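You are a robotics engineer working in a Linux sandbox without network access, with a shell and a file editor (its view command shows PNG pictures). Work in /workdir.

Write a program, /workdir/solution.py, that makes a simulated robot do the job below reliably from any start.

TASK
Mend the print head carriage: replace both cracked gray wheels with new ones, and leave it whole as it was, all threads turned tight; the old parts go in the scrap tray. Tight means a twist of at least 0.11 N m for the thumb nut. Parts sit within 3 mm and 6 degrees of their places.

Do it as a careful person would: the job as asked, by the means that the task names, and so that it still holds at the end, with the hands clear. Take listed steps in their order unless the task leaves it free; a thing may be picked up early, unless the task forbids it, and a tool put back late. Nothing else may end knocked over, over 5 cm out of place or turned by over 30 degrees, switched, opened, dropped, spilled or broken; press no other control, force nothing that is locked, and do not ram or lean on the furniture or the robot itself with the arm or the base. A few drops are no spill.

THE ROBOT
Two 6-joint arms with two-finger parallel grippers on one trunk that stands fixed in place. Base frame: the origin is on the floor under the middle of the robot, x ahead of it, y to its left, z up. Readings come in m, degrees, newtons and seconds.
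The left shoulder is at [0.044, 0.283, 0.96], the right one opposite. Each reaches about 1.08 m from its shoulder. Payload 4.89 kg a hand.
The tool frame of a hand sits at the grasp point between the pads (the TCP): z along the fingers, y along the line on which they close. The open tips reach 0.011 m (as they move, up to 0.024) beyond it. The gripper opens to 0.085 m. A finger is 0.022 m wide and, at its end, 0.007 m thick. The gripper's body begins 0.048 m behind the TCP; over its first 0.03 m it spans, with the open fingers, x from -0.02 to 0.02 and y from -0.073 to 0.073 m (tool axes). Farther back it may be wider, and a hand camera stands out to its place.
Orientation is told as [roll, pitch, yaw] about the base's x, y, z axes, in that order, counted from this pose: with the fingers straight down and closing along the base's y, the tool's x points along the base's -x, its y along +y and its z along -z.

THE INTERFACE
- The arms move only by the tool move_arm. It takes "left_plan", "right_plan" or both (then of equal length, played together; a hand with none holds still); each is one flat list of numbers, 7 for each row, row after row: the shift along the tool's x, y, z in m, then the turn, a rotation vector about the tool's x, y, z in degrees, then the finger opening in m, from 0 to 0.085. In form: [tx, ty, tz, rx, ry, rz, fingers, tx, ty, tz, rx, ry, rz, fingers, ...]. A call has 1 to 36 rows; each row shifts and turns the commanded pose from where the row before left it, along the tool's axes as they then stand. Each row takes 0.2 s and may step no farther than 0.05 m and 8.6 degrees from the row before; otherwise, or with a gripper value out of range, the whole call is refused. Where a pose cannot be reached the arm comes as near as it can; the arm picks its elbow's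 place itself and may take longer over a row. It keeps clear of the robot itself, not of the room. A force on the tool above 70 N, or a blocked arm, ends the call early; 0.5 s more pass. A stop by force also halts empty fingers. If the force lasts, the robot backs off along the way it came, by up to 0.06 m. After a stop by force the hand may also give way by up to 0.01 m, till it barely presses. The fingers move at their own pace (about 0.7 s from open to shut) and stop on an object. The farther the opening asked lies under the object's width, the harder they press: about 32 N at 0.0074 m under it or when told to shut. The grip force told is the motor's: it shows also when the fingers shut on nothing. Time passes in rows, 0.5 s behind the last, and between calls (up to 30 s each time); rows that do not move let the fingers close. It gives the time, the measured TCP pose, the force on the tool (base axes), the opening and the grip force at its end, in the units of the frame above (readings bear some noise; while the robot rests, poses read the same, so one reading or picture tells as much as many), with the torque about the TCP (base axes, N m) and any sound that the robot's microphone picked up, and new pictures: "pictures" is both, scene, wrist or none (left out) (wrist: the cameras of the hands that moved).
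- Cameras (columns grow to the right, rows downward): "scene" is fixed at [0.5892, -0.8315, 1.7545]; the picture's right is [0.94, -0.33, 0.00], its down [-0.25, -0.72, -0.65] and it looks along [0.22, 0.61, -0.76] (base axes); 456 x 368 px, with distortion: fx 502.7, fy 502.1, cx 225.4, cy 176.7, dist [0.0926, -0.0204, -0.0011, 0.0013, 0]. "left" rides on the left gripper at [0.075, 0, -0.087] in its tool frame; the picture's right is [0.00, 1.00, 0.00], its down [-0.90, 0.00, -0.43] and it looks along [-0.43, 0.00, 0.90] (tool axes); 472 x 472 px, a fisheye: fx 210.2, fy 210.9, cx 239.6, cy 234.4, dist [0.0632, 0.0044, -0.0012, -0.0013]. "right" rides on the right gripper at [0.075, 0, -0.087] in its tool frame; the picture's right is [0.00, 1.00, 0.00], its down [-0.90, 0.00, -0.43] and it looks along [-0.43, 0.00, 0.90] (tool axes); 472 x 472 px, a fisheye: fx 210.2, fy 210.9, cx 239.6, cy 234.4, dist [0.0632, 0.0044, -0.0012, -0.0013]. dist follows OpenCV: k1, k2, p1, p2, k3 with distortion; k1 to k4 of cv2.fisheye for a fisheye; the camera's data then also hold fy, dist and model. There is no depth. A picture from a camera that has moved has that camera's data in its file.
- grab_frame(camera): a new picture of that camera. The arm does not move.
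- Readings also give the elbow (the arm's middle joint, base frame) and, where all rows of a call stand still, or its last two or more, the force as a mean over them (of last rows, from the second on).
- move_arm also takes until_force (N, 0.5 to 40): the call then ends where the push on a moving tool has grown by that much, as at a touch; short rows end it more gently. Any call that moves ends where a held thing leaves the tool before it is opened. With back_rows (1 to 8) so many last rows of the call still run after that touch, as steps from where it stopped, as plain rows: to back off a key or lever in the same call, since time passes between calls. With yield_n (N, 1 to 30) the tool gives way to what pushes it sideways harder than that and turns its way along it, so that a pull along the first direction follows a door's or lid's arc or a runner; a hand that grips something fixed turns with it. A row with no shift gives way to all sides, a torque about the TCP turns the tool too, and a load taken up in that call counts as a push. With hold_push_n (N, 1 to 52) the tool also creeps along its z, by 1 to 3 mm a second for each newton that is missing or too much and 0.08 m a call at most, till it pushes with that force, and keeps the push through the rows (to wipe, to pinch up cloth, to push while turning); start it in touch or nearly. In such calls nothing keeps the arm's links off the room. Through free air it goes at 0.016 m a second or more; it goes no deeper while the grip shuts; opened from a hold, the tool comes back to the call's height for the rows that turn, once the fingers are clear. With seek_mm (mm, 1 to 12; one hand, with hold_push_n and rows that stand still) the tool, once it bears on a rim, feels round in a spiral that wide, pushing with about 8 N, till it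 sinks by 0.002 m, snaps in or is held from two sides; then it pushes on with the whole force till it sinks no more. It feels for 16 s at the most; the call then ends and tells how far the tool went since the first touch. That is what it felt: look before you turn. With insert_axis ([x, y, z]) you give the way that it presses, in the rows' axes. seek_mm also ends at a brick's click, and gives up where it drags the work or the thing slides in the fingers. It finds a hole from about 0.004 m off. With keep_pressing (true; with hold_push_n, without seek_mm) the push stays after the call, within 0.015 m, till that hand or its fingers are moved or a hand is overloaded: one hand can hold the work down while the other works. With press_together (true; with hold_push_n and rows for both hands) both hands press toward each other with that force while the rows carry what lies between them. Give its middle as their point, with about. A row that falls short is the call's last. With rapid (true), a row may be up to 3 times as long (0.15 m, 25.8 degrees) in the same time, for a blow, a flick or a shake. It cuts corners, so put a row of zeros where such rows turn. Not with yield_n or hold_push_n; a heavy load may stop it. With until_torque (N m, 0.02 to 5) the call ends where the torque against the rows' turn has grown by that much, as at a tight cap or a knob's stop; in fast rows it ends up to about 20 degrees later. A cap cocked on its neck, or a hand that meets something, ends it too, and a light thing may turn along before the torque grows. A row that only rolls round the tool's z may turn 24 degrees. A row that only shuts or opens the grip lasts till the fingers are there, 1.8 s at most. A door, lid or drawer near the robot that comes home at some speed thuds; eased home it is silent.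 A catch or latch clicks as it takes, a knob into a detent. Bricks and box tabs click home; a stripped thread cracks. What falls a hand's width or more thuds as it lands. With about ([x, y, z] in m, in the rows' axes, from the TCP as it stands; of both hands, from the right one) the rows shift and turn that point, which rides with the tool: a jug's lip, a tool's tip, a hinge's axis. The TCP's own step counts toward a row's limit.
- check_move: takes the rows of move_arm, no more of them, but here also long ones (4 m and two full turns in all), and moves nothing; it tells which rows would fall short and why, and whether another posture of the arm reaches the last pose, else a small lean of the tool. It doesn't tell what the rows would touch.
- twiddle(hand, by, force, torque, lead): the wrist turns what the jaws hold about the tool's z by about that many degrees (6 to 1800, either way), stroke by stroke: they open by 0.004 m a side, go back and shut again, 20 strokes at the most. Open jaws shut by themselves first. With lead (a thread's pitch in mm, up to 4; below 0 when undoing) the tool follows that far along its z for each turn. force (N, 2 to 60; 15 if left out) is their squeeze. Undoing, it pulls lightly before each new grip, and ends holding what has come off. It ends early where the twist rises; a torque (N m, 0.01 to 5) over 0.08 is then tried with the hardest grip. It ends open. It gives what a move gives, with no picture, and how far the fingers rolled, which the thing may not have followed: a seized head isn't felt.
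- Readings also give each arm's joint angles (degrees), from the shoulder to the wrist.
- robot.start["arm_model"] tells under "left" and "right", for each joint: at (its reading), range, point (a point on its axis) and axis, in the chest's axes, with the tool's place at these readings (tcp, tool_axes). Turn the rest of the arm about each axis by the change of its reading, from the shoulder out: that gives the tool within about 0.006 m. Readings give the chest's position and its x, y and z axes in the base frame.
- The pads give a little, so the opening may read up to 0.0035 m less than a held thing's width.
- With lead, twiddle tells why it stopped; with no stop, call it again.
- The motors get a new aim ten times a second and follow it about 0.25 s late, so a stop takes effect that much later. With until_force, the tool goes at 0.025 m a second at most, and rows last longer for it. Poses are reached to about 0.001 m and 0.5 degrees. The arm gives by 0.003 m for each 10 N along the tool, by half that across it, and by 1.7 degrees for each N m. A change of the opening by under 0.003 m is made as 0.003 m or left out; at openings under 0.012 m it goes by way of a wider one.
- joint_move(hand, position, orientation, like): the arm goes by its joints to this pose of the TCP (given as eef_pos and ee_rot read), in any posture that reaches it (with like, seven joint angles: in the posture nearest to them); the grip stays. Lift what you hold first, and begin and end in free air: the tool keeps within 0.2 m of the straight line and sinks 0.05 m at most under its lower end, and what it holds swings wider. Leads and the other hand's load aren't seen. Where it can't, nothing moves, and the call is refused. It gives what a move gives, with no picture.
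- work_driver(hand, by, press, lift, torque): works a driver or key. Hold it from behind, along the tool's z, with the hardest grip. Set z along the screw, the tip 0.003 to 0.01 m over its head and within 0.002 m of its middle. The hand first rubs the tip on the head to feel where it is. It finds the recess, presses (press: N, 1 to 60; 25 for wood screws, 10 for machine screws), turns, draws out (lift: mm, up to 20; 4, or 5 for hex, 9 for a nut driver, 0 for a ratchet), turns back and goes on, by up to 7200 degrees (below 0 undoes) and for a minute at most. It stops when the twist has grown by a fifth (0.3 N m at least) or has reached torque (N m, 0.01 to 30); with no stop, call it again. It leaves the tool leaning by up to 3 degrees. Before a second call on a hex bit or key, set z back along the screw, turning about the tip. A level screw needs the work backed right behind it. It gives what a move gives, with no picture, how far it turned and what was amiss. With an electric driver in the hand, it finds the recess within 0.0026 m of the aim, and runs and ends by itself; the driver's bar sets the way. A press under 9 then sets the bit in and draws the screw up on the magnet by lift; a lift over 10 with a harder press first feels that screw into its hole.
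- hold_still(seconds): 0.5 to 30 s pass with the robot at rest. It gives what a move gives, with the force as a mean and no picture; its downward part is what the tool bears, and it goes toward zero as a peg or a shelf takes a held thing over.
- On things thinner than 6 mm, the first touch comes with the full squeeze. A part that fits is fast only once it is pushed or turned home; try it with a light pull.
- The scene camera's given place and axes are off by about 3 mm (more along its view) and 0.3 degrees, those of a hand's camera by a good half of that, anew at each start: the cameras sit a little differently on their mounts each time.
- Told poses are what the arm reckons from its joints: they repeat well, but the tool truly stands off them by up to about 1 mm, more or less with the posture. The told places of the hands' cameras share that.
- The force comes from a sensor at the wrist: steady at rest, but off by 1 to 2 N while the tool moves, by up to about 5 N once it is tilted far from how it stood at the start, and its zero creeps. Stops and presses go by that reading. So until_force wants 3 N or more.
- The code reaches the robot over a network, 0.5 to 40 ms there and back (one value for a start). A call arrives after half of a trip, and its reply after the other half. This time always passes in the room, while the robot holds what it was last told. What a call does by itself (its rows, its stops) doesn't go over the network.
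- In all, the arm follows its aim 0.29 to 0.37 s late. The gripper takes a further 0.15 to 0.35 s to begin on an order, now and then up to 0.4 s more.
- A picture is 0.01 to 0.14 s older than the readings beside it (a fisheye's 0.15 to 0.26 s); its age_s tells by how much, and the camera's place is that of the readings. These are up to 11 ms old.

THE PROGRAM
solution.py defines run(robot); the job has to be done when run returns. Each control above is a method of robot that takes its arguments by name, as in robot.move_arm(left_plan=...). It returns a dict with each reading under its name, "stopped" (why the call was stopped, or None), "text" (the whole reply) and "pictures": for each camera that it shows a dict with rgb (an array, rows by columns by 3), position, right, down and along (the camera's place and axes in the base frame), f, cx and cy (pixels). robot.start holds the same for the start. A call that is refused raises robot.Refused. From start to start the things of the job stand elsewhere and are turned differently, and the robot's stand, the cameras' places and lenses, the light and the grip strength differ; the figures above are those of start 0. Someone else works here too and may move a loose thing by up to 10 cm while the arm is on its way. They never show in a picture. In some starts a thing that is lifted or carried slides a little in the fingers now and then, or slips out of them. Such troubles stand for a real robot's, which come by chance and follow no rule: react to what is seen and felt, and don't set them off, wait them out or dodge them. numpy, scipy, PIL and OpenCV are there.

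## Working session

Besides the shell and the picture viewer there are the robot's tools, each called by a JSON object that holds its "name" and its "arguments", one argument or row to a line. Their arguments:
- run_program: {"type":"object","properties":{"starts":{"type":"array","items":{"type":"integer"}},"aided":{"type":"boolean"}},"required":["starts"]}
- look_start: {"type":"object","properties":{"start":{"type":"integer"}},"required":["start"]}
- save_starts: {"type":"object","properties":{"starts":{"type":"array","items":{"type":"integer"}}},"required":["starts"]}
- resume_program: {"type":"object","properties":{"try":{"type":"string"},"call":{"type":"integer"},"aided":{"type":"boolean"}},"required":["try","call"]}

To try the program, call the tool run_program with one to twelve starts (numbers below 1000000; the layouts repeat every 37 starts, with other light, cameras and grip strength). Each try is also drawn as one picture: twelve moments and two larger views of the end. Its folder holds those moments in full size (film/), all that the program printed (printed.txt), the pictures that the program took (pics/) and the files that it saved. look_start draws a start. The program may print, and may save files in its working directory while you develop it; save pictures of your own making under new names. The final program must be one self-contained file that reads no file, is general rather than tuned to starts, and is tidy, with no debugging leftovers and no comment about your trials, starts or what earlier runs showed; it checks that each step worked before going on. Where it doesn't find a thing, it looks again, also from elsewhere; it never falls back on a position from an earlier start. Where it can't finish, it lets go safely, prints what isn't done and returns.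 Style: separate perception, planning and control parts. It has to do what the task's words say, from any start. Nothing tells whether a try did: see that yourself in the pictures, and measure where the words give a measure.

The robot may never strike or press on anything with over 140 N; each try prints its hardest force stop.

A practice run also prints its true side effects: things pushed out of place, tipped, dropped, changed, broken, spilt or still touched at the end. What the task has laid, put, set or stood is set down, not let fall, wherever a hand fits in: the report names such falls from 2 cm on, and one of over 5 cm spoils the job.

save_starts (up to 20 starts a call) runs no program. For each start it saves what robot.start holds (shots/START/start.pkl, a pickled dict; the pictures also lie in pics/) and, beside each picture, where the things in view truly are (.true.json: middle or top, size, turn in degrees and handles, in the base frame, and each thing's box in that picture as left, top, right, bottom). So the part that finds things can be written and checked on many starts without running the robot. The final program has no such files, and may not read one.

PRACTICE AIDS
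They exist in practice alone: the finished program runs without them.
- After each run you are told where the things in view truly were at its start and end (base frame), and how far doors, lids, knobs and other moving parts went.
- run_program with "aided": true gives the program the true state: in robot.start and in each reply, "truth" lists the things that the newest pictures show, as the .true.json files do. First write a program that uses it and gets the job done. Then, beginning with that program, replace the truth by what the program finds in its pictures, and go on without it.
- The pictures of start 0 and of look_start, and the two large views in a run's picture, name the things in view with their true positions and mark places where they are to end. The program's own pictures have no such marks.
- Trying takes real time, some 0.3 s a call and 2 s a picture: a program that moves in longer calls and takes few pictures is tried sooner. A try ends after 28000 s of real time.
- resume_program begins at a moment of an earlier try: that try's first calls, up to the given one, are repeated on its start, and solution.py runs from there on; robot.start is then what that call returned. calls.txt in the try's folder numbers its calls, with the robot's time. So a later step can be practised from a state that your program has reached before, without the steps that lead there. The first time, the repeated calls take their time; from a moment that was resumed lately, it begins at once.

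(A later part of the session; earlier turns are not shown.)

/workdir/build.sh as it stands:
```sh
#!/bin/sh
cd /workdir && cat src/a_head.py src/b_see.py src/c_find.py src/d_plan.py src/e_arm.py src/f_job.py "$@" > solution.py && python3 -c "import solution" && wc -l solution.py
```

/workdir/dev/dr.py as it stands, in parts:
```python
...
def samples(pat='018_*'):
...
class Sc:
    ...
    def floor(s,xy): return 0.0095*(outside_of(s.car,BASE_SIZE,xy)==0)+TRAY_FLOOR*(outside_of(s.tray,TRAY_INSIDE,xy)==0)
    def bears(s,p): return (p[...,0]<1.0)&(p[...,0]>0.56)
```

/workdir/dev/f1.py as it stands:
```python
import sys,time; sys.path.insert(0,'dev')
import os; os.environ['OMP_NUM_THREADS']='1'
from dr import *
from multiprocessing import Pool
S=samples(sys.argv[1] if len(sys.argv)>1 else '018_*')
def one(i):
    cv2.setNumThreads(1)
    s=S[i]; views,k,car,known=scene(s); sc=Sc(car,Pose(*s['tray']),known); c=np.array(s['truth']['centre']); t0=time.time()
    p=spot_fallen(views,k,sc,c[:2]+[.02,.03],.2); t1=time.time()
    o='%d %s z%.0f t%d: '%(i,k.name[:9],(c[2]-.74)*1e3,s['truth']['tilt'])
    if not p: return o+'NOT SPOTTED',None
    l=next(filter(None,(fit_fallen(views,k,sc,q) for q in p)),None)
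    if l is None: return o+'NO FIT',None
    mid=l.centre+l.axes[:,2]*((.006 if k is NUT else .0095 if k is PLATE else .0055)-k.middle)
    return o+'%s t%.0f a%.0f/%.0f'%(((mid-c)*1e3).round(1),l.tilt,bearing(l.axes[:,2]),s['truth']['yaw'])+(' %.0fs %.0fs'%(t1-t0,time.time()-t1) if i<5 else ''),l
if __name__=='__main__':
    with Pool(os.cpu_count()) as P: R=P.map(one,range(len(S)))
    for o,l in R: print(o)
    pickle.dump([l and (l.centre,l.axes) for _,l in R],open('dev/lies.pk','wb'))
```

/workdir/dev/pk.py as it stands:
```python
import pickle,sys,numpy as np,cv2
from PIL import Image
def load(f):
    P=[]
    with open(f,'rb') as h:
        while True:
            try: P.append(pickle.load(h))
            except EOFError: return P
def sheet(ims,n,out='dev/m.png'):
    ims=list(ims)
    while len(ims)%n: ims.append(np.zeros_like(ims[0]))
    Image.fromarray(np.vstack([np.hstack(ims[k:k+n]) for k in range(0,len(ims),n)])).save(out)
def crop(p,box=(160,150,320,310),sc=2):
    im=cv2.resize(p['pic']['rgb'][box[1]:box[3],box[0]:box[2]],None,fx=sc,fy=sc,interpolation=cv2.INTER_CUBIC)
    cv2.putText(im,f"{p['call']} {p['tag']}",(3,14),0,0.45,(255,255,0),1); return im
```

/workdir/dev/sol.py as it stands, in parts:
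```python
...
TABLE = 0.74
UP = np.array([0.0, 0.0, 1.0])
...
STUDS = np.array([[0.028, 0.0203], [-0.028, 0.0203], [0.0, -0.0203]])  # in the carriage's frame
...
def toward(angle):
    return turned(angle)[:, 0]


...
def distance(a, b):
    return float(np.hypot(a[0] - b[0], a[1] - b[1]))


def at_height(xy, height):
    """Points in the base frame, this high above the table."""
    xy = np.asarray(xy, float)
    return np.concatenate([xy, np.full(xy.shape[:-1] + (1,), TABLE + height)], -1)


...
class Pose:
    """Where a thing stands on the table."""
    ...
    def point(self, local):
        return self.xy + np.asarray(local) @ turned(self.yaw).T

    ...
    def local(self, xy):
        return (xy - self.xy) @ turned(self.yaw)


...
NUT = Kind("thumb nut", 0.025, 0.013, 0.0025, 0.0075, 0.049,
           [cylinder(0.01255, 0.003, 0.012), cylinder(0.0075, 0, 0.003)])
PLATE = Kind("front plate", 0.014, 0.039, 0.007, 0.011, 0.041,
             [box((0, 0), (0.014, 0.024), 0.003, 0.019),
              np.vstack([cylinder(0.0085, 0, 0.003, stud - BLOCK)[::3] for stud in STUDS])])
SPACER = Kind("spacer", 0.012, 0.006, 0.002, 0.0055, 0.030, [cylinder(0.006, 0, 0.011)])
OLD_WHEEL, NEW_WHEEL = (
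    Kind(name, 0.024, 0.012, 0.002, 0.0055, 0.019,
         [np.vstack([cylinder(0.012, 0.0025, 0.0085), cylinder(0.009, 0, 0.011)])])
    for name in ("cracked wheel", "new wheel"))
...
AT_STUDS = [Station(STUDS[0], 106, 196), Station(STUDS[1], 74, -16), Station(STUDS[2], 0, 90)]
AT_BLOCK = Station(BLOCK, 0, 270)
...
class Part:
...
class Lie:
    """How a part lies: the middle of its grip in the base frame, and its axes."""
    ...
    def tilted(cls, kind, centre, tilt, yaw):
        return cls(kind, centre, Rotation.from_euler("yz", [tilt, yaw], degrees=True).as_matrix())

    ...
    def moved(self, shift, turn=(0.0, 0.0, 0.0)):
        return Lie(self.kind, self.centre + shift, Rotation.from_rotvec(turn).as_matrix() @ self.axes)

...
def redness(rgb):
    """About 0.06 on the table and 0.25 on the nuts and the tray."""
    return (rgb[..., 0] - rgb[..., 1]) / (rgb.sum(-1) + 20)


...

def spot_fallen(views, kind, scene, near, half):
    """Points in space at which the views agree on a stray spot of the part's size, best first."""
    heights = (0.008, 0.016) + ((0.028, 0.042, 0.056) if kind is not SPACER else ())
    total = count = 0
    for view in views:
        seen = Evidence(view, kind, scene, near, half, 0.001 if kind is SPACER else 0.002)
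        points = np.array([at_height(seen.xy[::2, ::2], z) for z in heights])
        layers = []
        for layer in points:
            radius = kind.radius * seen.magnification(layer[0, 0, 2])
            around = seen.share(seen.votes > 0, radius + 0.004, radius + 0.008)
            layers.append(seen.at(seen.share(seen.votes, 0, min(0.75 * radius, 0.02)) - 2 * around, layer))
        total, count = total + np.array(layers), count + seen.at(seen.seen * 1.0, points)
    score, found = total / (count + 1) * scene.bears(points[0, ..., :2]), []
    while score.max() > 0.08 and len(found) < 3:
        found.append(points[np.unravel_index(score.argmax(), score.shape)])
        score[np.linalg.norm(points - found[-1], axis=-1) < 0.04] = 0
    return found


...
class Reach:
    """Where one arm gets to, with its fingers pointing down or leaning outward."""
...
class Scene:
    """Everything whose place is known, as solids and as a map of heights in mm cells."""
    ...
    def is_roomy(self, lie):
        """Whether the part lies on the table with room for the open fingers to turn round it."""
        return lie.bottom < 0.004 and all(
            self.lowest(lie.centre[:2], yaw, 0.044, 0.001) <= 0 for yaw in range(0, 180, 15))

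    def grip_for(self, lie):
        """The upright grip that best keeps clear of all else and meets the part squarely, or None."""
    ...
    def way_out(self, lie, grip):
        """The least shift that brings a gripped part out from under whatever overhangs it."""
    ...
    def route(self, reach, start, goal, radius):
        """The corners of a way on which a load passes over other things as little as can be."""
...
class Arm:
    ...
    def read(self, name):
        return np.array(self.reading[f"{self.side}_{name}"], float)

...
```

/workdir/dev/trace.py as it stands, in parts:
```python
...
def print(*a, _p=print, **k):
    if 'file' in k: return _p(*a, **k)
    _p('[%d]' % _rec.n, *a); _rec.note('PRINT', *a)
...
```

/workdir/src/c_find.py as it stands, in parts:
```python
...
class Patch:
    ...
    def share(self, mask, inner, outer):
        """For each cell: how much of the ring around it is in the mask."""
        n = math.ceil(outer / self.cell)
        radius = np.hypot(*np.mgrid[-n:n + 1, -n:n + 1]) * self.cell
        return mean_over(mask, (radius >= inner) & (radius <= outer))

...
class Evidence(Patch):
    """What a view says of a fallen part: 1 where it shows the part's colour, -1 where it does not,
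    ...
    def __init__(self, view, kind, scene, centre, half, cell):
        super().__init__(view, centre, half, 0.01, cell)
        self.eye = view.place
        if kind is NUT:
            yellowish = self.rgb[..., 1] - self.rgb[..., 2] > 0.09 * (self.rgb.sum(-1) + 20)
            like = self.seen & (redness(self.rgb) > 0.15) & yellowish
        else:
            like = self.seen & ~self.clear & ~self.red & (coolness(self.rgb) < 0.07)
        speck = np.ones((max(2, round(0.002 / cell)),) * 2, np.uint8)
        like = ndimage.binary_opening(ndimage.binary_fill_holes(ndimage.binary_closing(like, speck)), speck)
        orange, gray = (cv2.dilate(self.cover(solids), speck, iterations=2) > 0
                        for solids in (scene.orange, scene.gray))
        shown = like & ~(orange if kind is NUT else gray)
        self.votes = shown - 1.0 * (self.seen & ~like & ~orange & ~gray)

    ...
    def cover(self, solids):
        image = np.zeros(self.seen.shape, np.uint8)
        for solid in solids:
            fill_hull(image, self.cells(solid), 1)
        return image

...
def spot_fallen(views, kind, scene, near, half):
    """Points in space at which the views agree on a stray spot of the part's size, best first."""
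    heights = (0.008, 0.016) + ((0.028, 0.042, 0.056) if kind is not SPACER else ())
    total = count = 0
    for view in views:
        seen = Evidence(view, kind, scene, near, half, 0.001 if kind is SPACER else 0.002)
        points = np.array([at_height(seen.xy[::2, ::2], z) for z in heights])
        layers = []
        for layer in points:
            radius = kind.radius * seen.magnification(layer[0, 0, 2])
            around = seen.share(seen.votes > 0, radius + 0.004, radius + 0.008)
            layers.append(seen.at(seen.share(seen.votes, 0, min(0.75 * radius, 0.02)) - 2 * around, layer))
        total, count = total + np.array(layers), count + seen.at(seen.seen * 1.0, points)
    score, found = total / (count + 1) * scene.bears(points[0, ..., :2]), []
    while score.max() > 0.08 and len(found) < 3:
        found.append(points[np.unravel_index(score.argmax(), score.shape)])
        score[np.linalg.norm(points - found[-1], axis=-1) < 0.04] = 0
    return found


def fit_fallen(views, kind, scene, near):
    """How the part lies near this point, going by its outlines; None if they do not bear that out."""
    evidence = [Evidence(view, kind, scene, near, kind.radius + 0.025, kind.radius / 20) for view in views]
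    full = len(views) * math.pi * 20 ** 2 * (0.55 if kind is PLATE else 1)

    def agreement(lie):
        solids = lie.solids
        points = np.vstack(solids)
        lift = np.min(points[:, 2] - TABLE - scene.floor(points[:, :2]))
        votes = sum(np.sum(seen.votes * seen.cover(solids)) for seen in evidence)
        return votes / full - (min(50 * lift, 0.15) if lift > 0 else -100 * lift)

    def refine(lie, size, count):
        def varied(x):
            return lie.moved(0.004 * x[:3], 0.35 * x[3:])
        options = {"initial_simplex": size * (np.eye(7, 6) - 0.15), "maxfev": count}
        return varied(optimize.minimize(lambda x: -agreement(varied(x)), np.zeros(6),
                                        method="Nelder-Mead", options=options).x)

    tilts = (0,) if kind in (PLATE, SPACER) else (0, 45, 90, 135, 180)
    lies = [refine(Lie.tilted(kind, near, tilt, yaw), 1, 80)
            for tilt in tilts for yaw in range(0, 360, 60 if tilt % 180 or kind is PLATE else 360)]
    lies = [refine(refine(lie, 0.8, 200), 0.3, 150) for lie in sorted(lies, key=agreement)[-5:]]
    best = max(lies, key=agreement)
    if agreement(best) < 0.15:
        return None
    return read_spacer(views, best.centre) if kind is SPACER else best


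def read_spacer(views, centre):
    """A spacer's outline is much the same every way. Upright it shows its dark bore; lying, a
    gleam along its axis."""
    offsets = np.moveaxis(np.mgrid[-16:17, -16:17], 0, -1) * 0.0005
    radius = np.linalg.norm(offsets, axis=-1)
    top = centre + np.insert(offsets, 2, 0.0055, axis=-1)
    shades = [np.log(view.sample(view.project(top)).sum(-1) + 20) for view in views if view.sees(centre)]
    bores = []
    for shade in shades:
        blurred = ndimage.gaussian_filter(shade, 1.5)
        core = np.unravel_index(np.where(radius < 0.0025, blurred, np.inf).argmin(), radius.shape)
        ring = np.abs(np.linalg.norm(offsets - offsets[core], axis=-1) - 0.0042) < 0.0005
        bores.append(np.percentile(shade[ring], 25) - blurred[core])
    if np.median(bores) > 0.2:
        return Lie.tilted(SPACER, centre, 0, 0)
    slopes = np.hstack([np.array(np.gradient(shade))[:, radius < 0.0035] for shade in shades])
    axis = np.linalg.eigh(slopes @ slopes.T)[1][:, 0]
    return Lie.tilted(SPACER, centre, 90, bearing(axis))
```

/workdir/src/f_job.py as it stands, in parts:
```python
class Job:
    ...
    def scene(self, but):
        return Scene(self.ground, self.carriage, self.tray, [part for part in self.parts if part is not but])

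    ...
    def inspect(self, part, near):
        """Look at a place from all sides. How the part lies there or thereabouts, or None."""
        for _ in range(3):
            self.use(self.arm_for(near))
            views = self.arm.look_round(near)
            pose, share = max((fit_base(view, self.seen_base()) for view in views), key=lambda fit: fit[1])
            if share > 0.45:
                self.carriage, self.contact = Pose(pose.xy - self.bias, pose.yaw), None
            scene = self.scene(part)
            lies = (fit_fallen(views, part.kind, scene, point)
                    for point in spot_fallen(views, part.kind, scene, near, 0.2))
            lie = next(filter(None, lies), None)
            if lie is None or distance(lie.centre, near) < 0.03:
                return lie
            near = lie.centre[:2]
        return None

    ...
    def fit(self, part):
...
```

View /workdir/dev/m.png

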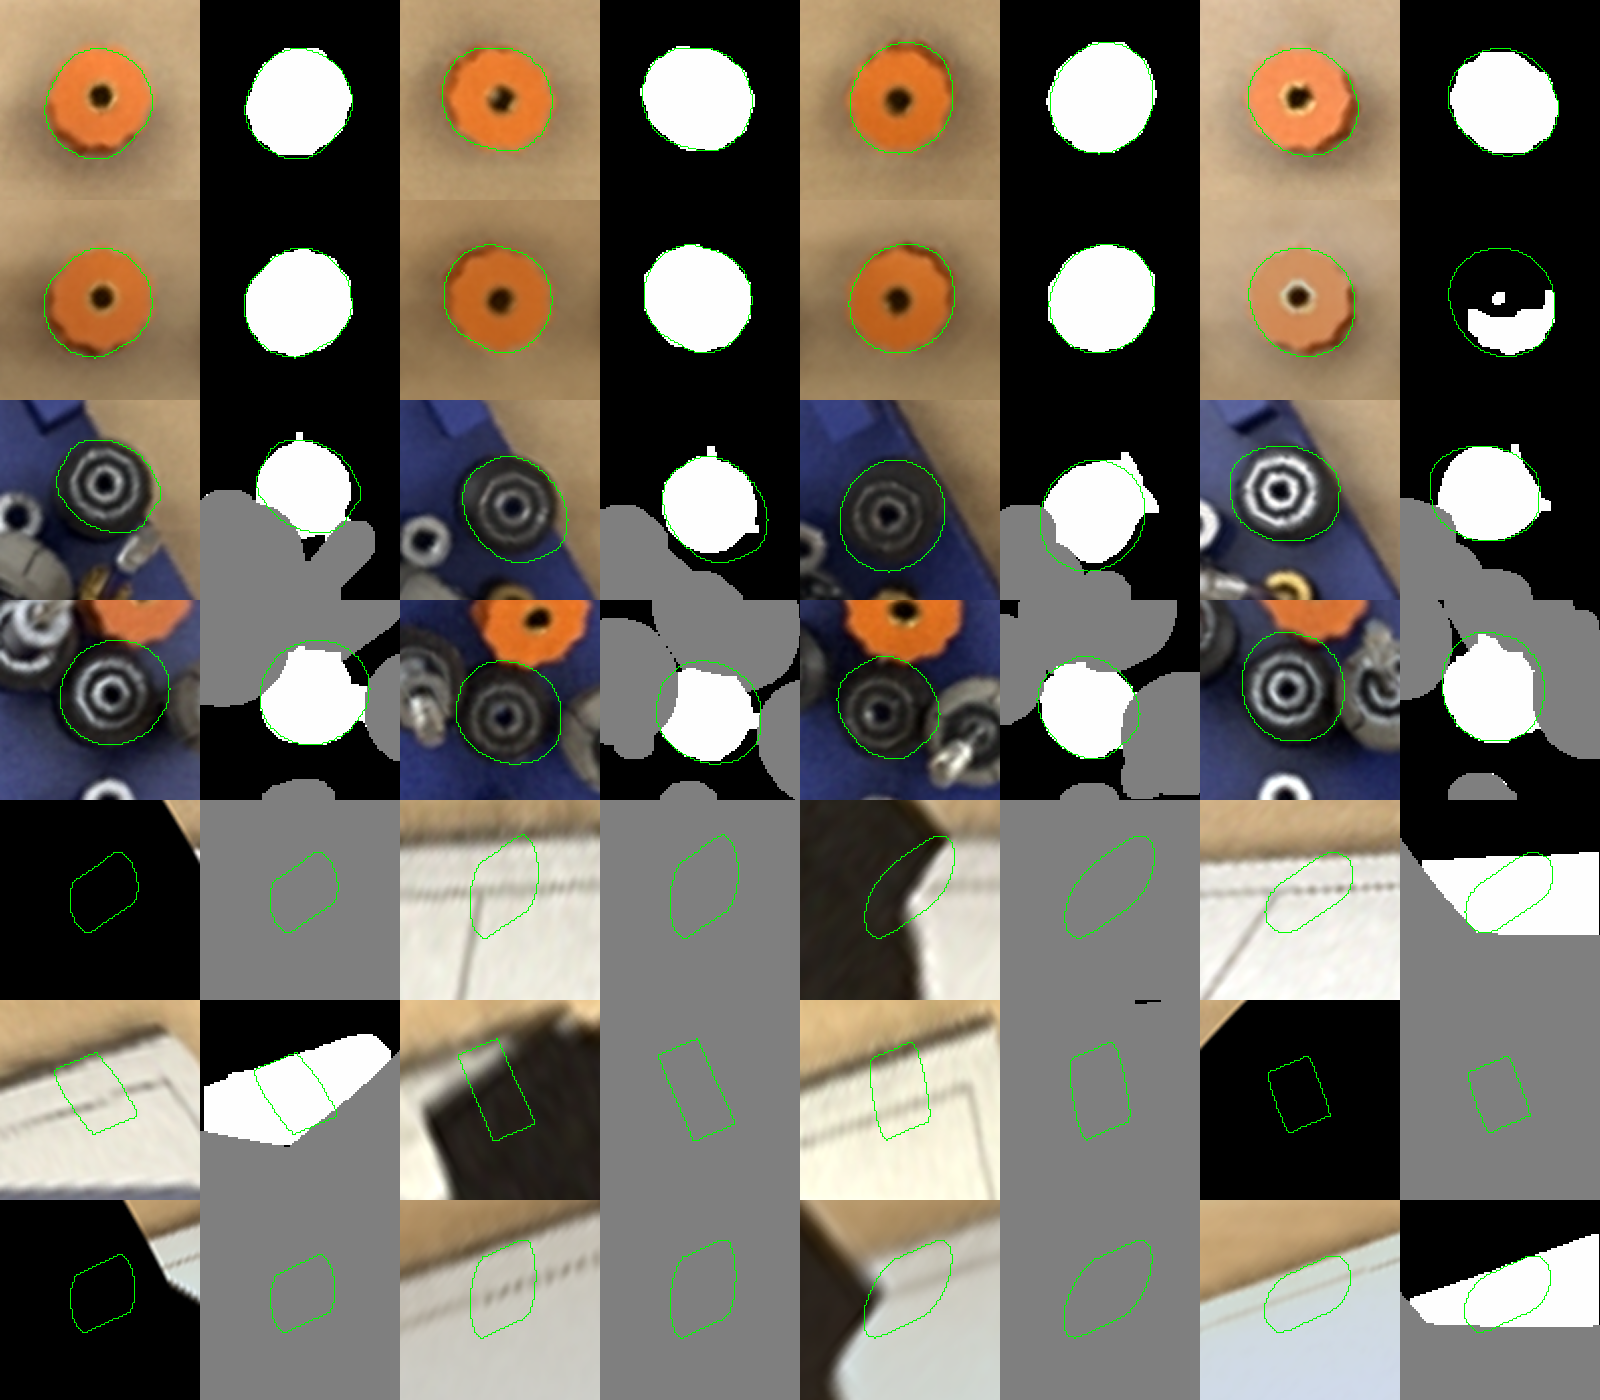

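```bash
cd /workdir; cat > dev/ed.py <<'E'
def sub(p,pairs):
    s=open(p).read()
    for a,b in pairs:
        assert s.count(a)==1,(p,a,s.count(a))
        s=s.replace(a,b)
    open(p,'w').write(s)
def between(p,a,b,new):
    s=open(p).read(); i=s.index(a); j=s.index(b,i) if b else len(s)
    open(p,'w').write(s[:i]+new+s[j:])
E
python - <<'E'
import sys; sys.path.insert(0,'dev')
from ed import *
p='src/c_find.py'
between(p,'def fit_fallen','def read_spacer','''def fit_fallen(views, kind, scene, near):
    """How the part lies near this point, going by its outlines, and how well they bear that out."""
    evidence = [Evidence(view, kind, scene, near, kind.radius + 0.025, kind.radius / 20) for view in views]
    full = len(views) * math.pi * 20 ** 2 * (0.55 if kind is PLATE else 1)

    def agreement(lie):
        solids = lie.solids
        return sum(np.sum(seen.votes * seen.cover(solids)) for seen in evidence) / full

    def settled(lie, x):
        """Moved by x: along the table, about the upright, and (if x is that long) in all else."""
        x = np.pad(x, (0, 6 - len(x)))
        lie = lie.moved([0.004 * x[0], 0.004 * x[1], 0], 0.35 * x[[3, 4, 2]])
        points = np.vstack(lie.solids)
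        sunk = np.max(TABLE + scene.floor(points[:, :2]) - points[:, 2])
        return lie.moved(UP * (sunk if len(np.trim_zeros(x)) <= 3 else max(sunk, 0.004 * x[5])))

    def refine(lie, freedom):
        for size in (1.0, 0.4):
            options = {"initial_simplex": size * (np.eye(freedom + 1, freedom) - 0.15), "maxfev": 20 * freedom}
            lie = settled(lie, optimize.minimize(lambda x: -agreement(settled(lie, x)), np.zeros(freedom),
                                                 method="Nelder-Mead", options=options).x)
        return lie

    def starts(*tilts):
        return [Lie.tilted(kind, near, tilt, yaw)
                for tilt in tilts for yaw in range(0, 360, 60 if tilt % 180 or kind is PLATE else 360)]

    resting = [refine(lie, 3) for lie in starts(*{PLATE: [0], SPACER: [0]}.get(kind, [0, 90, 180]))]
    leaning = [refine(lie, 6) for lie in starts(*{PLATE: [0], SPACER: []}.get(kind, [50, 130]))]
    sure, lie = max([(agreement(lie), lie) for lie in resting] + [(agreement(lie) - 0.05, lie) for lie in leaning],
                    key=lambda fit: fit[0])
    return read_spacer(views, lie.centre) if kind is SPACER else lie, sure


''')
sub(p,[('''            yellowish = self.rgb[..., 1] - self.rgb[..., 2] > 0.09 * (self.rgb.sum(-1) + 20)
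            like = self.seen & (redness(self.rgb) > 0.15) & yellowish
''','''            r, g, b = np.moveaxis(self.rgb, -1, 0)
            like = self.seen & (redness(self.rgb) > 0.13) & (g - b > 0.33 * (r - g))
            gray = [solid for solid in gray if solid[:, 2].max() > centre[2] - 0.003]
'''),
('''        self.eye = view.place
''','''        self.eye, gray = view.place, scene.gray
'''),
('''        orange, gray = (cv2.dilate(self.cover(solids), speck, iterations=2) > 0
                        for solids in (scene.orange, scene.gray))
''','''        orange, gray = (cv2.dilate(self.cover(solids), speck) > 0 for solids in (scene.orange, gray))
'''),
('speck = np.ones((max(2, round(0.002 / cell)),) * 2, np.uint8)','speck = np.ones((1 + 2 * round(0.0009 / cell),) * 2, np.uint8)'),
('Evidence(view, kind, scene, near, half, 0.001 if','Evidence(view, kind, scene, at_height(near, 0), half, 0.001 if'),
('around = seen.share(seen.votes > 0, radius','around = seen.share((seen.votes > 0) + 0.5 * ~seen.seen, radius'),
])
open(p,'a').write('''

def find_fallen(views, kind, scene, near):
    fits = [fit_fallen(views, kind, scene, point) for point in spot_fallen(views, kind, scene, near, 0.2)]
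    lie, sure = max(fits, key=lambda fit: fit[1], default=(None, 0.0))
    return lie if sure > 0.15 else None
''')
between('src/f_job.py','            scene = self.scene(part)\n            lies =','            if lie is None or distance','            lie = find_fallen(views, part.kind, self.scene(part), near)\n')
between('dev/f1.py','    p=spot_fallen','    o=','    t1=t0\n')
between('dev/f1.py',"    if not p: return","    if l is None","    l=find_fallen(views,k,sc,c[:2]+[.02,.03])\n")
sub('dev/dr.py',[('(p[...,0]<1.0)','(p[...,0]<1.06)')])
E
./build.sh >/dev/null; cp solution.py dev/sol.py; python dev/f1.py | cut -c1-70 | paste - - 
```

```text
0 thumb nut z24 t116: [ 1.7  1.3 -0.6] t114 a1/-111 0s 1s	1 thumb nut z6 t180: [ 1.1  0.2 -0. ] t180 a16/-118 0s 1s
2 thumb nut z20 t158: [ 1.8  1.2 -4.5] t0 a0/-17 0s 1s	3 spacer z15 t180: [ 1.5  1.  -0. ] t0 a0/146 0s 1s
4 new wheel z10 t137: [1.5 0.2 1.6] t55 a-152/-91 0s 1s	5 front pla z9 t0: [10.1  4.   0.5] t0 a0/-70
6 thumb nut z16 t0: [-0.7 -1.7 -0.5] t0 a0/-51	7 thumb nut z13 t90: [-0.5 -1.4 -0.4] t90 a41/-48
8 thumb nut z6 t0: [ 0.1 -2.4  0. ] t0 a0/179	9 spacer z35 t0: NO FIT
10 spacer z6 t90: [-0.2 -1.7 -0.5] t90 a-106/-15	11 cracked w z24 t0: NO FIT
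12 new wheel z15 t180: [-1.6 -2.1 -0. ] t0 a0/26	13 cracked w z22 t90: [-0.3 -1.6 -0.5] t90 a144/-126
14 new wheel z15 t0: [-0.3 -1.  -0. ] t0 a0/-7	15 front pla z17 t17: [7.9 2.8 2.8] t17 a-169/-61
16 thumb nut z6 t180: [ 1.1 -0.2 -0. ] t180 a-16/-117	17 thumb nut z62 t3: [ 1.9  0.2 -1.5] t10 a161/59
18 thumb nut z11 t45: [ 1.4  1.  -0.1] t45 a68/134	19 thumb nut z6 t180: [ 1.5  0.9 -0. ] t180 a7/-7
20 thumb nut z57 t90: [1.3 4.3 0.3] t162 a15/165	21 spacer z15 t180: [ 1.6  0.3 -0. ] t0 a0/-14
22 spacer z6 t90: [ 1.3 -0.5 -0.5] t90 a157/-112	23 cracked w z5 t0: [1.9 0.8 0.5] t0 a0/-13
24 thumb nut z13 t90: [-1.3  0.1 -0.5] t90 a-135/-43	25 thumb nut z16 t0: NO FIT
26 thumb nut z18 t20: [-1.7  1.  -2.5] t0 a0/122	27 spacer z15 t0: [-1.5 -0.5 -0. ] t0 a0/12
28 spacer z5 t0: [ 93.3 -68.5   0.5] t90 a-70/-101	29 cracked w z15 t180: [-1.7 -0.1 -0. ] t0 a0/145
30 new wheel z20 t39: [-1.7 -0.   0.1] t41 a45/-122	31 cracked w z27 t180: [-1.  -0.3  0.1] t11 a19/47
32 new wheel z15 t0: [-1.  -1.2 -0. ] t0 a0/88	33 front pla z21 t4: [ 6.9 -3.9 -2. ] t0 a0/-116
34 thumb nut z6 t180: [ 0.5 -1.4 -0. ] t180 a-2/5	35 thumb nut z13 t90: NO FIT
36 thumb nut z18 t18: [ 0.3 -0.2 -2.5] t0 a0/-128	37 spacer z6 t90: [-0.5 -2.5 -0.5] t90 a-93/176
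38 spacer z5 t0: [ 0.2 -2.4  0.5] t0 a0/-83	39 cracked w z5 t180: [-0.4 -1.8  0.5] t0 a0/-90
40 new wheel z15 t0: [ 1.1 -0.8 -0. ] t0 a0/-78	41 cracked w z15 t0: [ 0.2 -1.3 -0. ] t0 a0/-88
42 new wheel z15 t0: [-0.3 -0.3 -0. ] t0 a0/62	43 front pla z42 t48: [ 6.5 -5.1  6.3] t48 a-142/-86
44 thumb nut z6 t0: [-1.6  1.8  0. ] t0 a0/25	45 thumb nut z13 t90: NO FIT
46 thumb nut z18 t21: [-0.2  1.4 -2.5] t0 a0/-129	47 spacer z35 t0: NO FIT
48 spacer z6 t90: [-0.9  2.5 -0.5] t90 a-166/101	49 cracked w z5 t0: [-1.7  2.1  0.5] t0 a0/148
50 new wheel z15 t0: [-2.5  2.7 -0. ] t0 a0/-100	51 cracked w z15 t0: [-1.   1.3 -0. ] t0 a0/92
52 new wheel z11 t55: [-1.3  2.1  1.1] t65 a40/150	53 front pla z15 t11: [5.8 8.8 2. ] t11 a-144/-47
54 thumb nut z6 t180: [ 1.   0.4 -0. ] t180 a3/-70	55 thumb nut z13 t140: [-0.7  1.4 -0.5] t141 a73/-137
56 thumb nut z16 t0: [ 0.6  1.8 -0.5] t0 a0/-68	57 thumb nut z13 t90: [-0.1  1.7 -0.5] t90 a-89/1
58 thumb nut z14 t122: [-0.8  2.4 -0.2] t122 a-81/45	59 thumb nut z62 t43: [-0.1  3.5  0.4] t143 a-66/150
60 thumb nut z16 t180: [ 1.1  1.6 -0.5] t180 a17/-150	61 thumb nut z6 t180: [ 0.2  1.4 -0. ] t180 a5/94
62 thumb nut z13 t90: [-0.9 -1.9 -0.5] t90 a17/-70	63 thumb nut z6 t0: [-0.5 -2.   0. ] t0 a0/-161
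64 thumb nut z55 t0: [-1.1 -0.9 -0.5] t8 a-157/-170	65 spacer z16 t90: NO FIT
```

```bash
cd /workdir; python - <<'E'
import sys; sys.path.insert(0,'dev')
from ed import *
sub('dev/sol.py',[('''        score[np.linalg.norm(points - found[-1]''','''        SC.append(score.max())\n        score[np.linalg.norm(points - found[-1]'''),('def spot_fallen','SC=[]\ndef spot_fallen')])
from dr import *
S=samples()
for i,s in enumerate(S):
    if s['kind']!='spacer' and i%5: continue
    views,k,car,known=scene(s); sc=Sc(car,Pose(*s['tray']),known); c=np.array(s['truth']['centre']); SC.clear()
    P=spot_fallen(views,k,sc,c[:2],.2)
    print(i,k.name[:8],[('d%.0f'%(1e3*distance(p,c)),'x%.2f'%p[0],'%.2f'%q,'%.2f'%fit_fallen(views,k,sc,p)[1]) for p,q in zip(P,SC)])
E
```

```text
0 thumb nu [('d4', 'x0.79', '0.35', '0.40')]
3 spacer [('d193', 'x0.96', '0.24', '0.71'), ('d193', 'x0.96', '0.21', '0.70'), ('d0', 'x0.77', '0.13', '0.76')]
5 front pl [('d9', 'x0.85', '0.78', '0.92'), ('d144', 'x0.98', '0.23', '0.59'), ('d138', 'x0.98', '0.13', '0.68')]
9 spacer []
10 spacer [('d2', 'x0.79', '0.69', '0.37')]
15 front pl [('d8', 'x0.74', '0.78', '0.99'), ('d163', 'x0.57', '0.35', '0.12')]
20 thumb nu [('d0', 'x0.74', '0.66', '1.23')]
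21 spacer [('d3', 'x0.73', '0.63', '0.68')]
22 spacer [('d2', 'x0.67', '0.75', '0.55')]
25 thumb nu []
27 spacer [('d2', 'x0.89', '0.70', '0.86')]
28 spacer [('d2', 'x0.93', '0.80', '0.65'), ('d92', 'x1.01', '0.11', '1.81')]
30 new whee [('d6', 'x0.89', '0.53', '0.62')]
35 thumb nu []
37 spacer [('d4', 'x0.82', '0.57', '0.62')]
38 spacer [('d2', 'x0.81', '0.76', '0.39')]
40 new whee [('d4', 'x0.79', '0.68', '0.86'), ('d195', 'x0.96', '0.10', '0.42')]
45 thumb nu []
47 spacer []
48 spacer [('d3', 'x0.77', '0.78', '0.49')]
50 new whee [('d0', 'x0.66', '0.76', '0.94')]
55 thumb nu [('d4', 'x0.80', '0.78', '0.94')]
60 thumb nu [('d4', 'x0.80', '0.62', '0.73')]
65 spacer []
```

```bash
cd /workdir; python - <<'E'
import sys; sys.path.insert(0,'dev')
from dr import *
S=samples(); ims=[]
for i in (3,65,21):
    s=S[i]; views,k,car,known=scene(s); sc=Sc(car,Pose(*s['tray']),known)
    for v in views:
        e=Evidence(v,k,sc,np.array(s['truth']['centre']),0.05,0.001)
        ims+=[cv2.resize(x,(200,200),interpolation=cv2.INTER_NEAREST) for x in (e.rgb.clip(0,255).astype(np.uint8),np.repeat(((e.votes+1)*127).astype(np.uint8)[...,None],3,-1))]
sheet(ims,8)
E
```

```text
(no output)
```

View /workdir/dev/m.png

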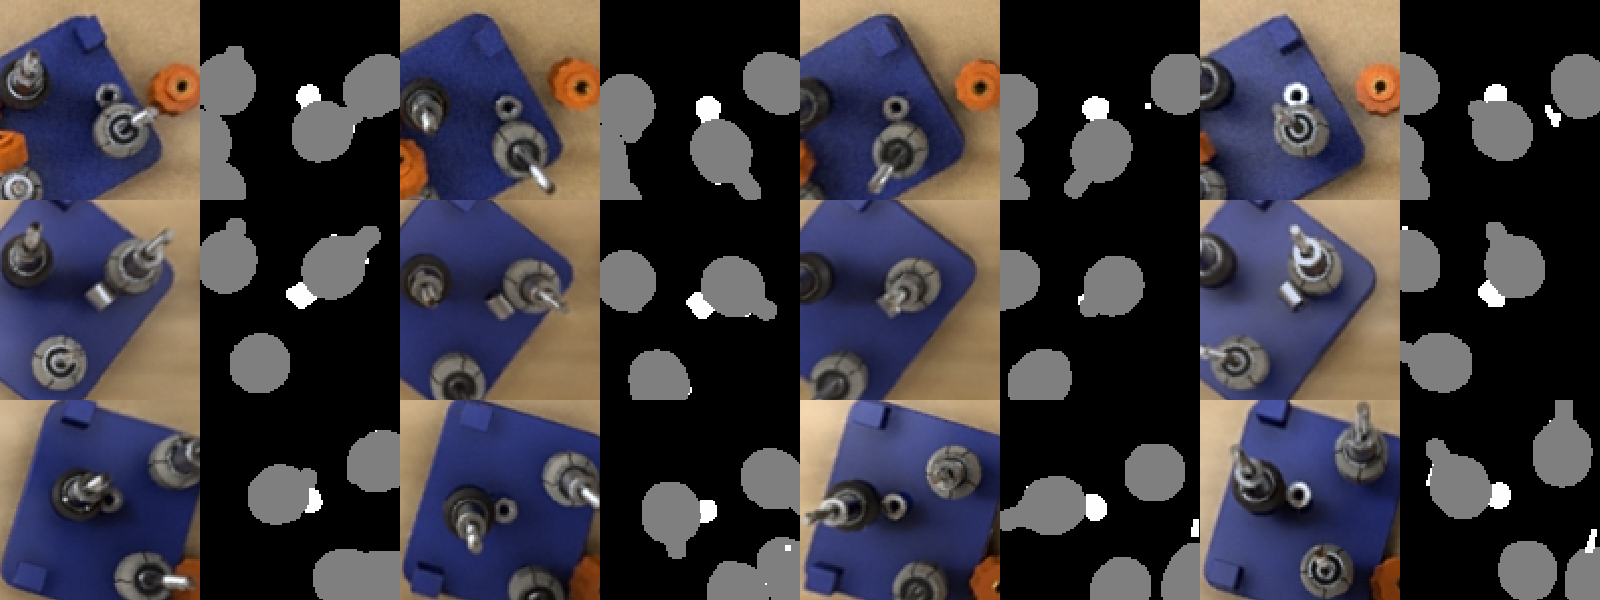

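```bash
cd /workdir; python - <<'E'
import sys; sys.path.insert(0,'dev')
from ed import *
p='src/c_find.py'
sub(p,[('''        like = ndimage.binary_opening(ndimage.binary_fill_holes(ndimage.binary_closing(like, speck)), speck)
''','''        gaps = ndimage.label(~ndimage.binary_closing(like, speck))[0]
        bores = np.bincount(gaps.ravel())[gaps] * cell ** 2 < 0.00012
        like = ndimage.binary_opening((gaps == 0) | bores, speck)
'''),
('''    score, found = total / (count + 1) * scene.bears(points[0, ..., :2]), []
    while score.max() > 0.08 and len(found) < 3:''','''    score, found = total / (count + 1) * scene.bears(points[0, ..., :2]), []
    while score.max() > 0.15 and len(found) < 3:'''),
('''    fits = [fit_fallen(views, kind, scene, point) for point in spot_fallen(views, kind, scene, near, 0.2)]
    lie, sure = max(fits, key=lambda fit: fit[1], default=(None, 0.0))
    return lie if sure > 0.15 else None
''','''    fits = (fit_fallen(views, kind, scene, point) for point in spot_fallen(views, kind, scene, near, 0.2))
    return next((lie for lie, sure in fits if sure > 0.15), None)
''')])
E
./build.sh >/dev/null; cp solution.py dev/sol.py; python dev/f1.py | cut -c1-70 | grep -E "NO|spacer|pla|\[ *-?[0-9]{2}" | paste - - 
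cat > dev/f3.py <<'E'
import sys; sys.path.insert(0,'dev')
from dr import *
import time
S=samples(); L=pickle.load(open('dev/lies.pk','rb'))
class G: bears=staticmethod(lambda p:(p[...,0]<1.06)&(p[...,0]>.56))
order=[(NUT,AT_STUDS[0]),(NUT,AT_STUDS[1]),(NUT,AT_STUDS[2]),(PLATE,AT_BLOCK)]+[(k,AT_STUDS[j]) for k in (SPACER,OLD_WHEEL,NEW_WHEEL) for j in (0,1)]
for i,s in enumerate(S):
    if L[i] is None: continue
    views,k,car,known=scene(s); l=Lie(k,*L[i]); t0=time.time()
    parts=[Part(kk,st,None,s['tops'][j]) for j,(kk,st) in enumerate(order) if j!=s['index'] and s['parts'][j] is None]
    sc=Scene(G,car,Pose(*s['tray']),parts)
    if sc.is_roomy(l): continue
    g=sc.grip_for(l)
    print(i,k.name[:9],(car.local(l.centre[:2])*1e3).round(),'z%.0f t%.0f'%((l.centre[2]-TABLE)*1e3,l.tilt),g and 'aside %.0f h%.0f open %.0f skew %.2f out %s'%(distance(g.xy,l.centre)*1e3,g.height*1e3,g.opening*1e3,abs(l.axes[:2,2]@toward(g.yaw+90)),(sc.way_out(l,g)*1e3).round()))
t0=time.time();print(sc.route(Reach('left'),car.point([.1,-.1]),car.point(STUDS[1]),.012),time.time()-t0)
E
python dev/f3.py | paste - -
```

```text
3 spacer z15 t180: [ 1.5  1.  -0. ] t0 a0/146 0s 0s	5 front pla z9 t0: [10.1  4.   0.5] t0 a0/-70
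9 spacer z35 t0: NO FIT	10 spacer z6 t90: [-0.2 -1.7 -0.5] t90 a-106/-15
11 cracked w z24 t0: NO FIT	15 front pla z17 t17: [7.9 2.8 2.8] t17 a-169/-61
21 spacer z15 t180: [ 1.6  0.3 -0. ] t0 a0/-14	22 spacer z6 t90: [ 1.3 -0.5 -0.5] t90 a157/-112
25 thumb nut z16 t0: NO FIT	27 spacer z15 t0: [-1.5 -0.5 -0. ] t0 a0/12
28 spacer z5 t0: [-1.7 -0.6  0.5] t0 a0/-101	33 front pla z21 t4: [ 6.9 -3.9 -2. ] t0 a0/-116
35 thumb nut z13 t90: NO FIT	37 spacer z6 t90: [-0.5 -2.5 -0.5] t90 a-93/176
38 spacer z5 t0: [ 0.2 -2.4  0.5] t0 a0/-83	43 front pla z42 t48: [ 9.5 -4.2  3.4] t49 a-129/-86
45 thumb nut z13 t90: NO FIT	47 spacer z35 t0: NO FIT
48 spacer z6 t90: [-0.9  2.5 -0.5] t90 a-166/101	53 front pla z15 t11: [5.8 8.8 2. ] t11 a-144/-47
65 spacer z16 t90: [-1.2 -1.3 -1. ] t90 a-142/127	
0 thumb nut [25.  2.] z23 t114 None	1 thumb nut [-71.  17.] z4 t180 aside 0 h2 open 33 skew 0.00 out [0. 0.]
2 thumb nut [ 26. -23.] z17 t0 aside 4 h13 open 33 skew 0.00 out [0. 0.]	3 spacer [-33.   3.] z15 t0 aside 8 h11 open 20 skew 0.00 out [-1.  3.]
4 new wheel [-12.  51.] z12 t55 aside 8 h8 open 32 skew 0.02 out [0. 0.]	6 thumb nut [-13.  40.] z17 t0 aside 8 h13 open 33 skew 0.00 out [3. 0.]
10 spacer [-58.  46.] z5 t90 aside 0 h2 open 21 skew 0.10 out [0. 0.]	12 new wheel [20. -7.] z15 t0 aside 8 h11 open 32 skew 0.00 out [3. 0.]
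13 cracked w [-12.   6.] z21 t90 aside 4 h17 open 20 skew 1.00 out [0. 0.]	14 new wheel [-41.  -1.] z15 t0 aside 0 h11 open 32 skew 0.00 out [0. 0.]
15 front pla [  5. -54.] z21 t17 aside 0 h17 open 24 skew 0.09 out [0. 0.]	16 thumb nut [73. 51.] z4 t180 aside 0 h2 open 33 skew 0.00 out [0. 0.]
17 thumb nut [-17.  18.] z62 t10 aside 0 h58 open 33 skew 0.03 out [0. 0.]	18 thumb nut [21. 52.] z12 t45 aside 0 h11 open 33 skew 0.03 out [0. 0.]
20 thumb nut [ 3. -5.] z56 t162 aside 0 h52 open 34 skew 0.21 out [ -6. -10.]	21 spacer [-3. -4.] z15 t0 None
22 spacer [-63. -26.] z5 t90 aside 4 h2 open 21 skew 0.05 out [0. 0.]	23 cracked w [49. 76.] z5 t0 aside 0 h2 open 32 skew 0.00 out [0. 0.]
24 thumb nut [135.   9.] z13 t90 aside 0 h9 open 34 skew 0.08 out [0. 0.]	26 thumb nut [ 27. -37.] z17 t0 aside 8 h13 open 33 skew 0.00 out [5. 4.]
27 spacer [48. 15.] z15 t0 aside 0 h11 open 20 skew 0.00 out [0. 0.]	28 spacer [-65. -12.] z5 t0 aside 0 h2 open 20 skew 0.00 out [0. 0.]
29 cracked w [41. -1.] z15 t0 aside 0 h11 open 32 skew 0.00 out [0. 0.]	30 new wheel [21.  0.] z20 t41 aside 0 h16 open 31 skew 0.54 out [0. 0.]
31 cracked w [-4. 15.] z27 t11 aside 0 h23 open 32 skew 0.03 out [0. 0.]	32 new wheel [-21.  -4.] z15 t0 aside 0 h11 open 32 skew 0.00 out [0. 0.]
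33 front pla [56. 43.] z20 t0 aside 0 h16 open 24 skew 0.00 out [0. 0.]	36 thumb nut [ 25. -22.] z17 t0 aside 4 h13 open 33 skew 0.00 out [0. 0.]
37 spacer [137.  54.] z5 t90 aside 8 h2 open 24 skew 0.46 out [0. 0.]	38 spacer [-14.  59.] z5 t0 aside 0 h2 open 20 skew 0.00 out [0. 0.]
39 cracked w [33. 60.] z5 t0 aside 0 h2 open 32 skew 0.00 out [0. 0.]	40 new wheel [ 0. 30.] z15 t0 aside 0 h11 open 32 skew 0.00 out [0. 0.]
41 cracked w [5. 2.] z15 t0 aside 0 h11 open 32 skew 0.00 out [6. 0.]	42 new wheel [28.  2.] z15 t0 aside 0 h11 open 32 skew 0.00 out [-1.  3.]
43 front pla [-4.  7.] z46 t49 aside 0 h47 open 31 skew 0.66 out [0. 0.]	46 thumb nut [-30. -14.] z17 t0 aside 8 h13 open 33 skew 0.00 out [0. 0.]
49 cracked w [82.  7.] z5 t0 aside 0 h2 open 32 skew 0.00 out [0. 0.]	50 new wheel [-12.   2.] z15 t0 aside 0 h11 open 32 skew 0.00 out [12.  0.]
51 cracked w [-39.  -3.] z15 t0 aside 0 h11 open 32 skew 0.00 out [0. 0.]	52 new wheel [-35.  49.] z12 t65 aside 0 h11 open 32 skew 0.00 out [0. 0.]
53 front pla [-13. -57.] z18 t11 aside 0 h14 open 23 skew 0.02 out [-3.  1.]	54 thumb nut [81. 34.] z4 t180 aside 0 h2 open 33 skew 0.00 out [0. 0.]
55 thumb nut [56. -7.] z11 t141 aside 8 h7 open 33 skew 0.03 out [0. 0.]	56 thumb nut [-42.  -1.] z17 t0 None
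58 thumb nut [-56. -18.] z13 t122 aside 4 h11 open 34 skew 0.14 out [0. 0.]	59 thumb nut [-14.  18.] z61 t143 aside 0 h61 open 33 skew 0.04 out [0. 0.]
60 thumb nut [-0. 37.] z14 t180 None	64 thumb nut [ -0. -20.] z56 t8 aside 0 h52 open 34 skew 0.06 out [0. 0.]
65 spacer [-13.  17.] z15 t90 aside 8 h11 open 14 skew 1.00 out [ 2. -3.]	[array([0.66764846, 0.22832459]), array([0.73842203, 0.29555629])] 0.06037092208862305
```

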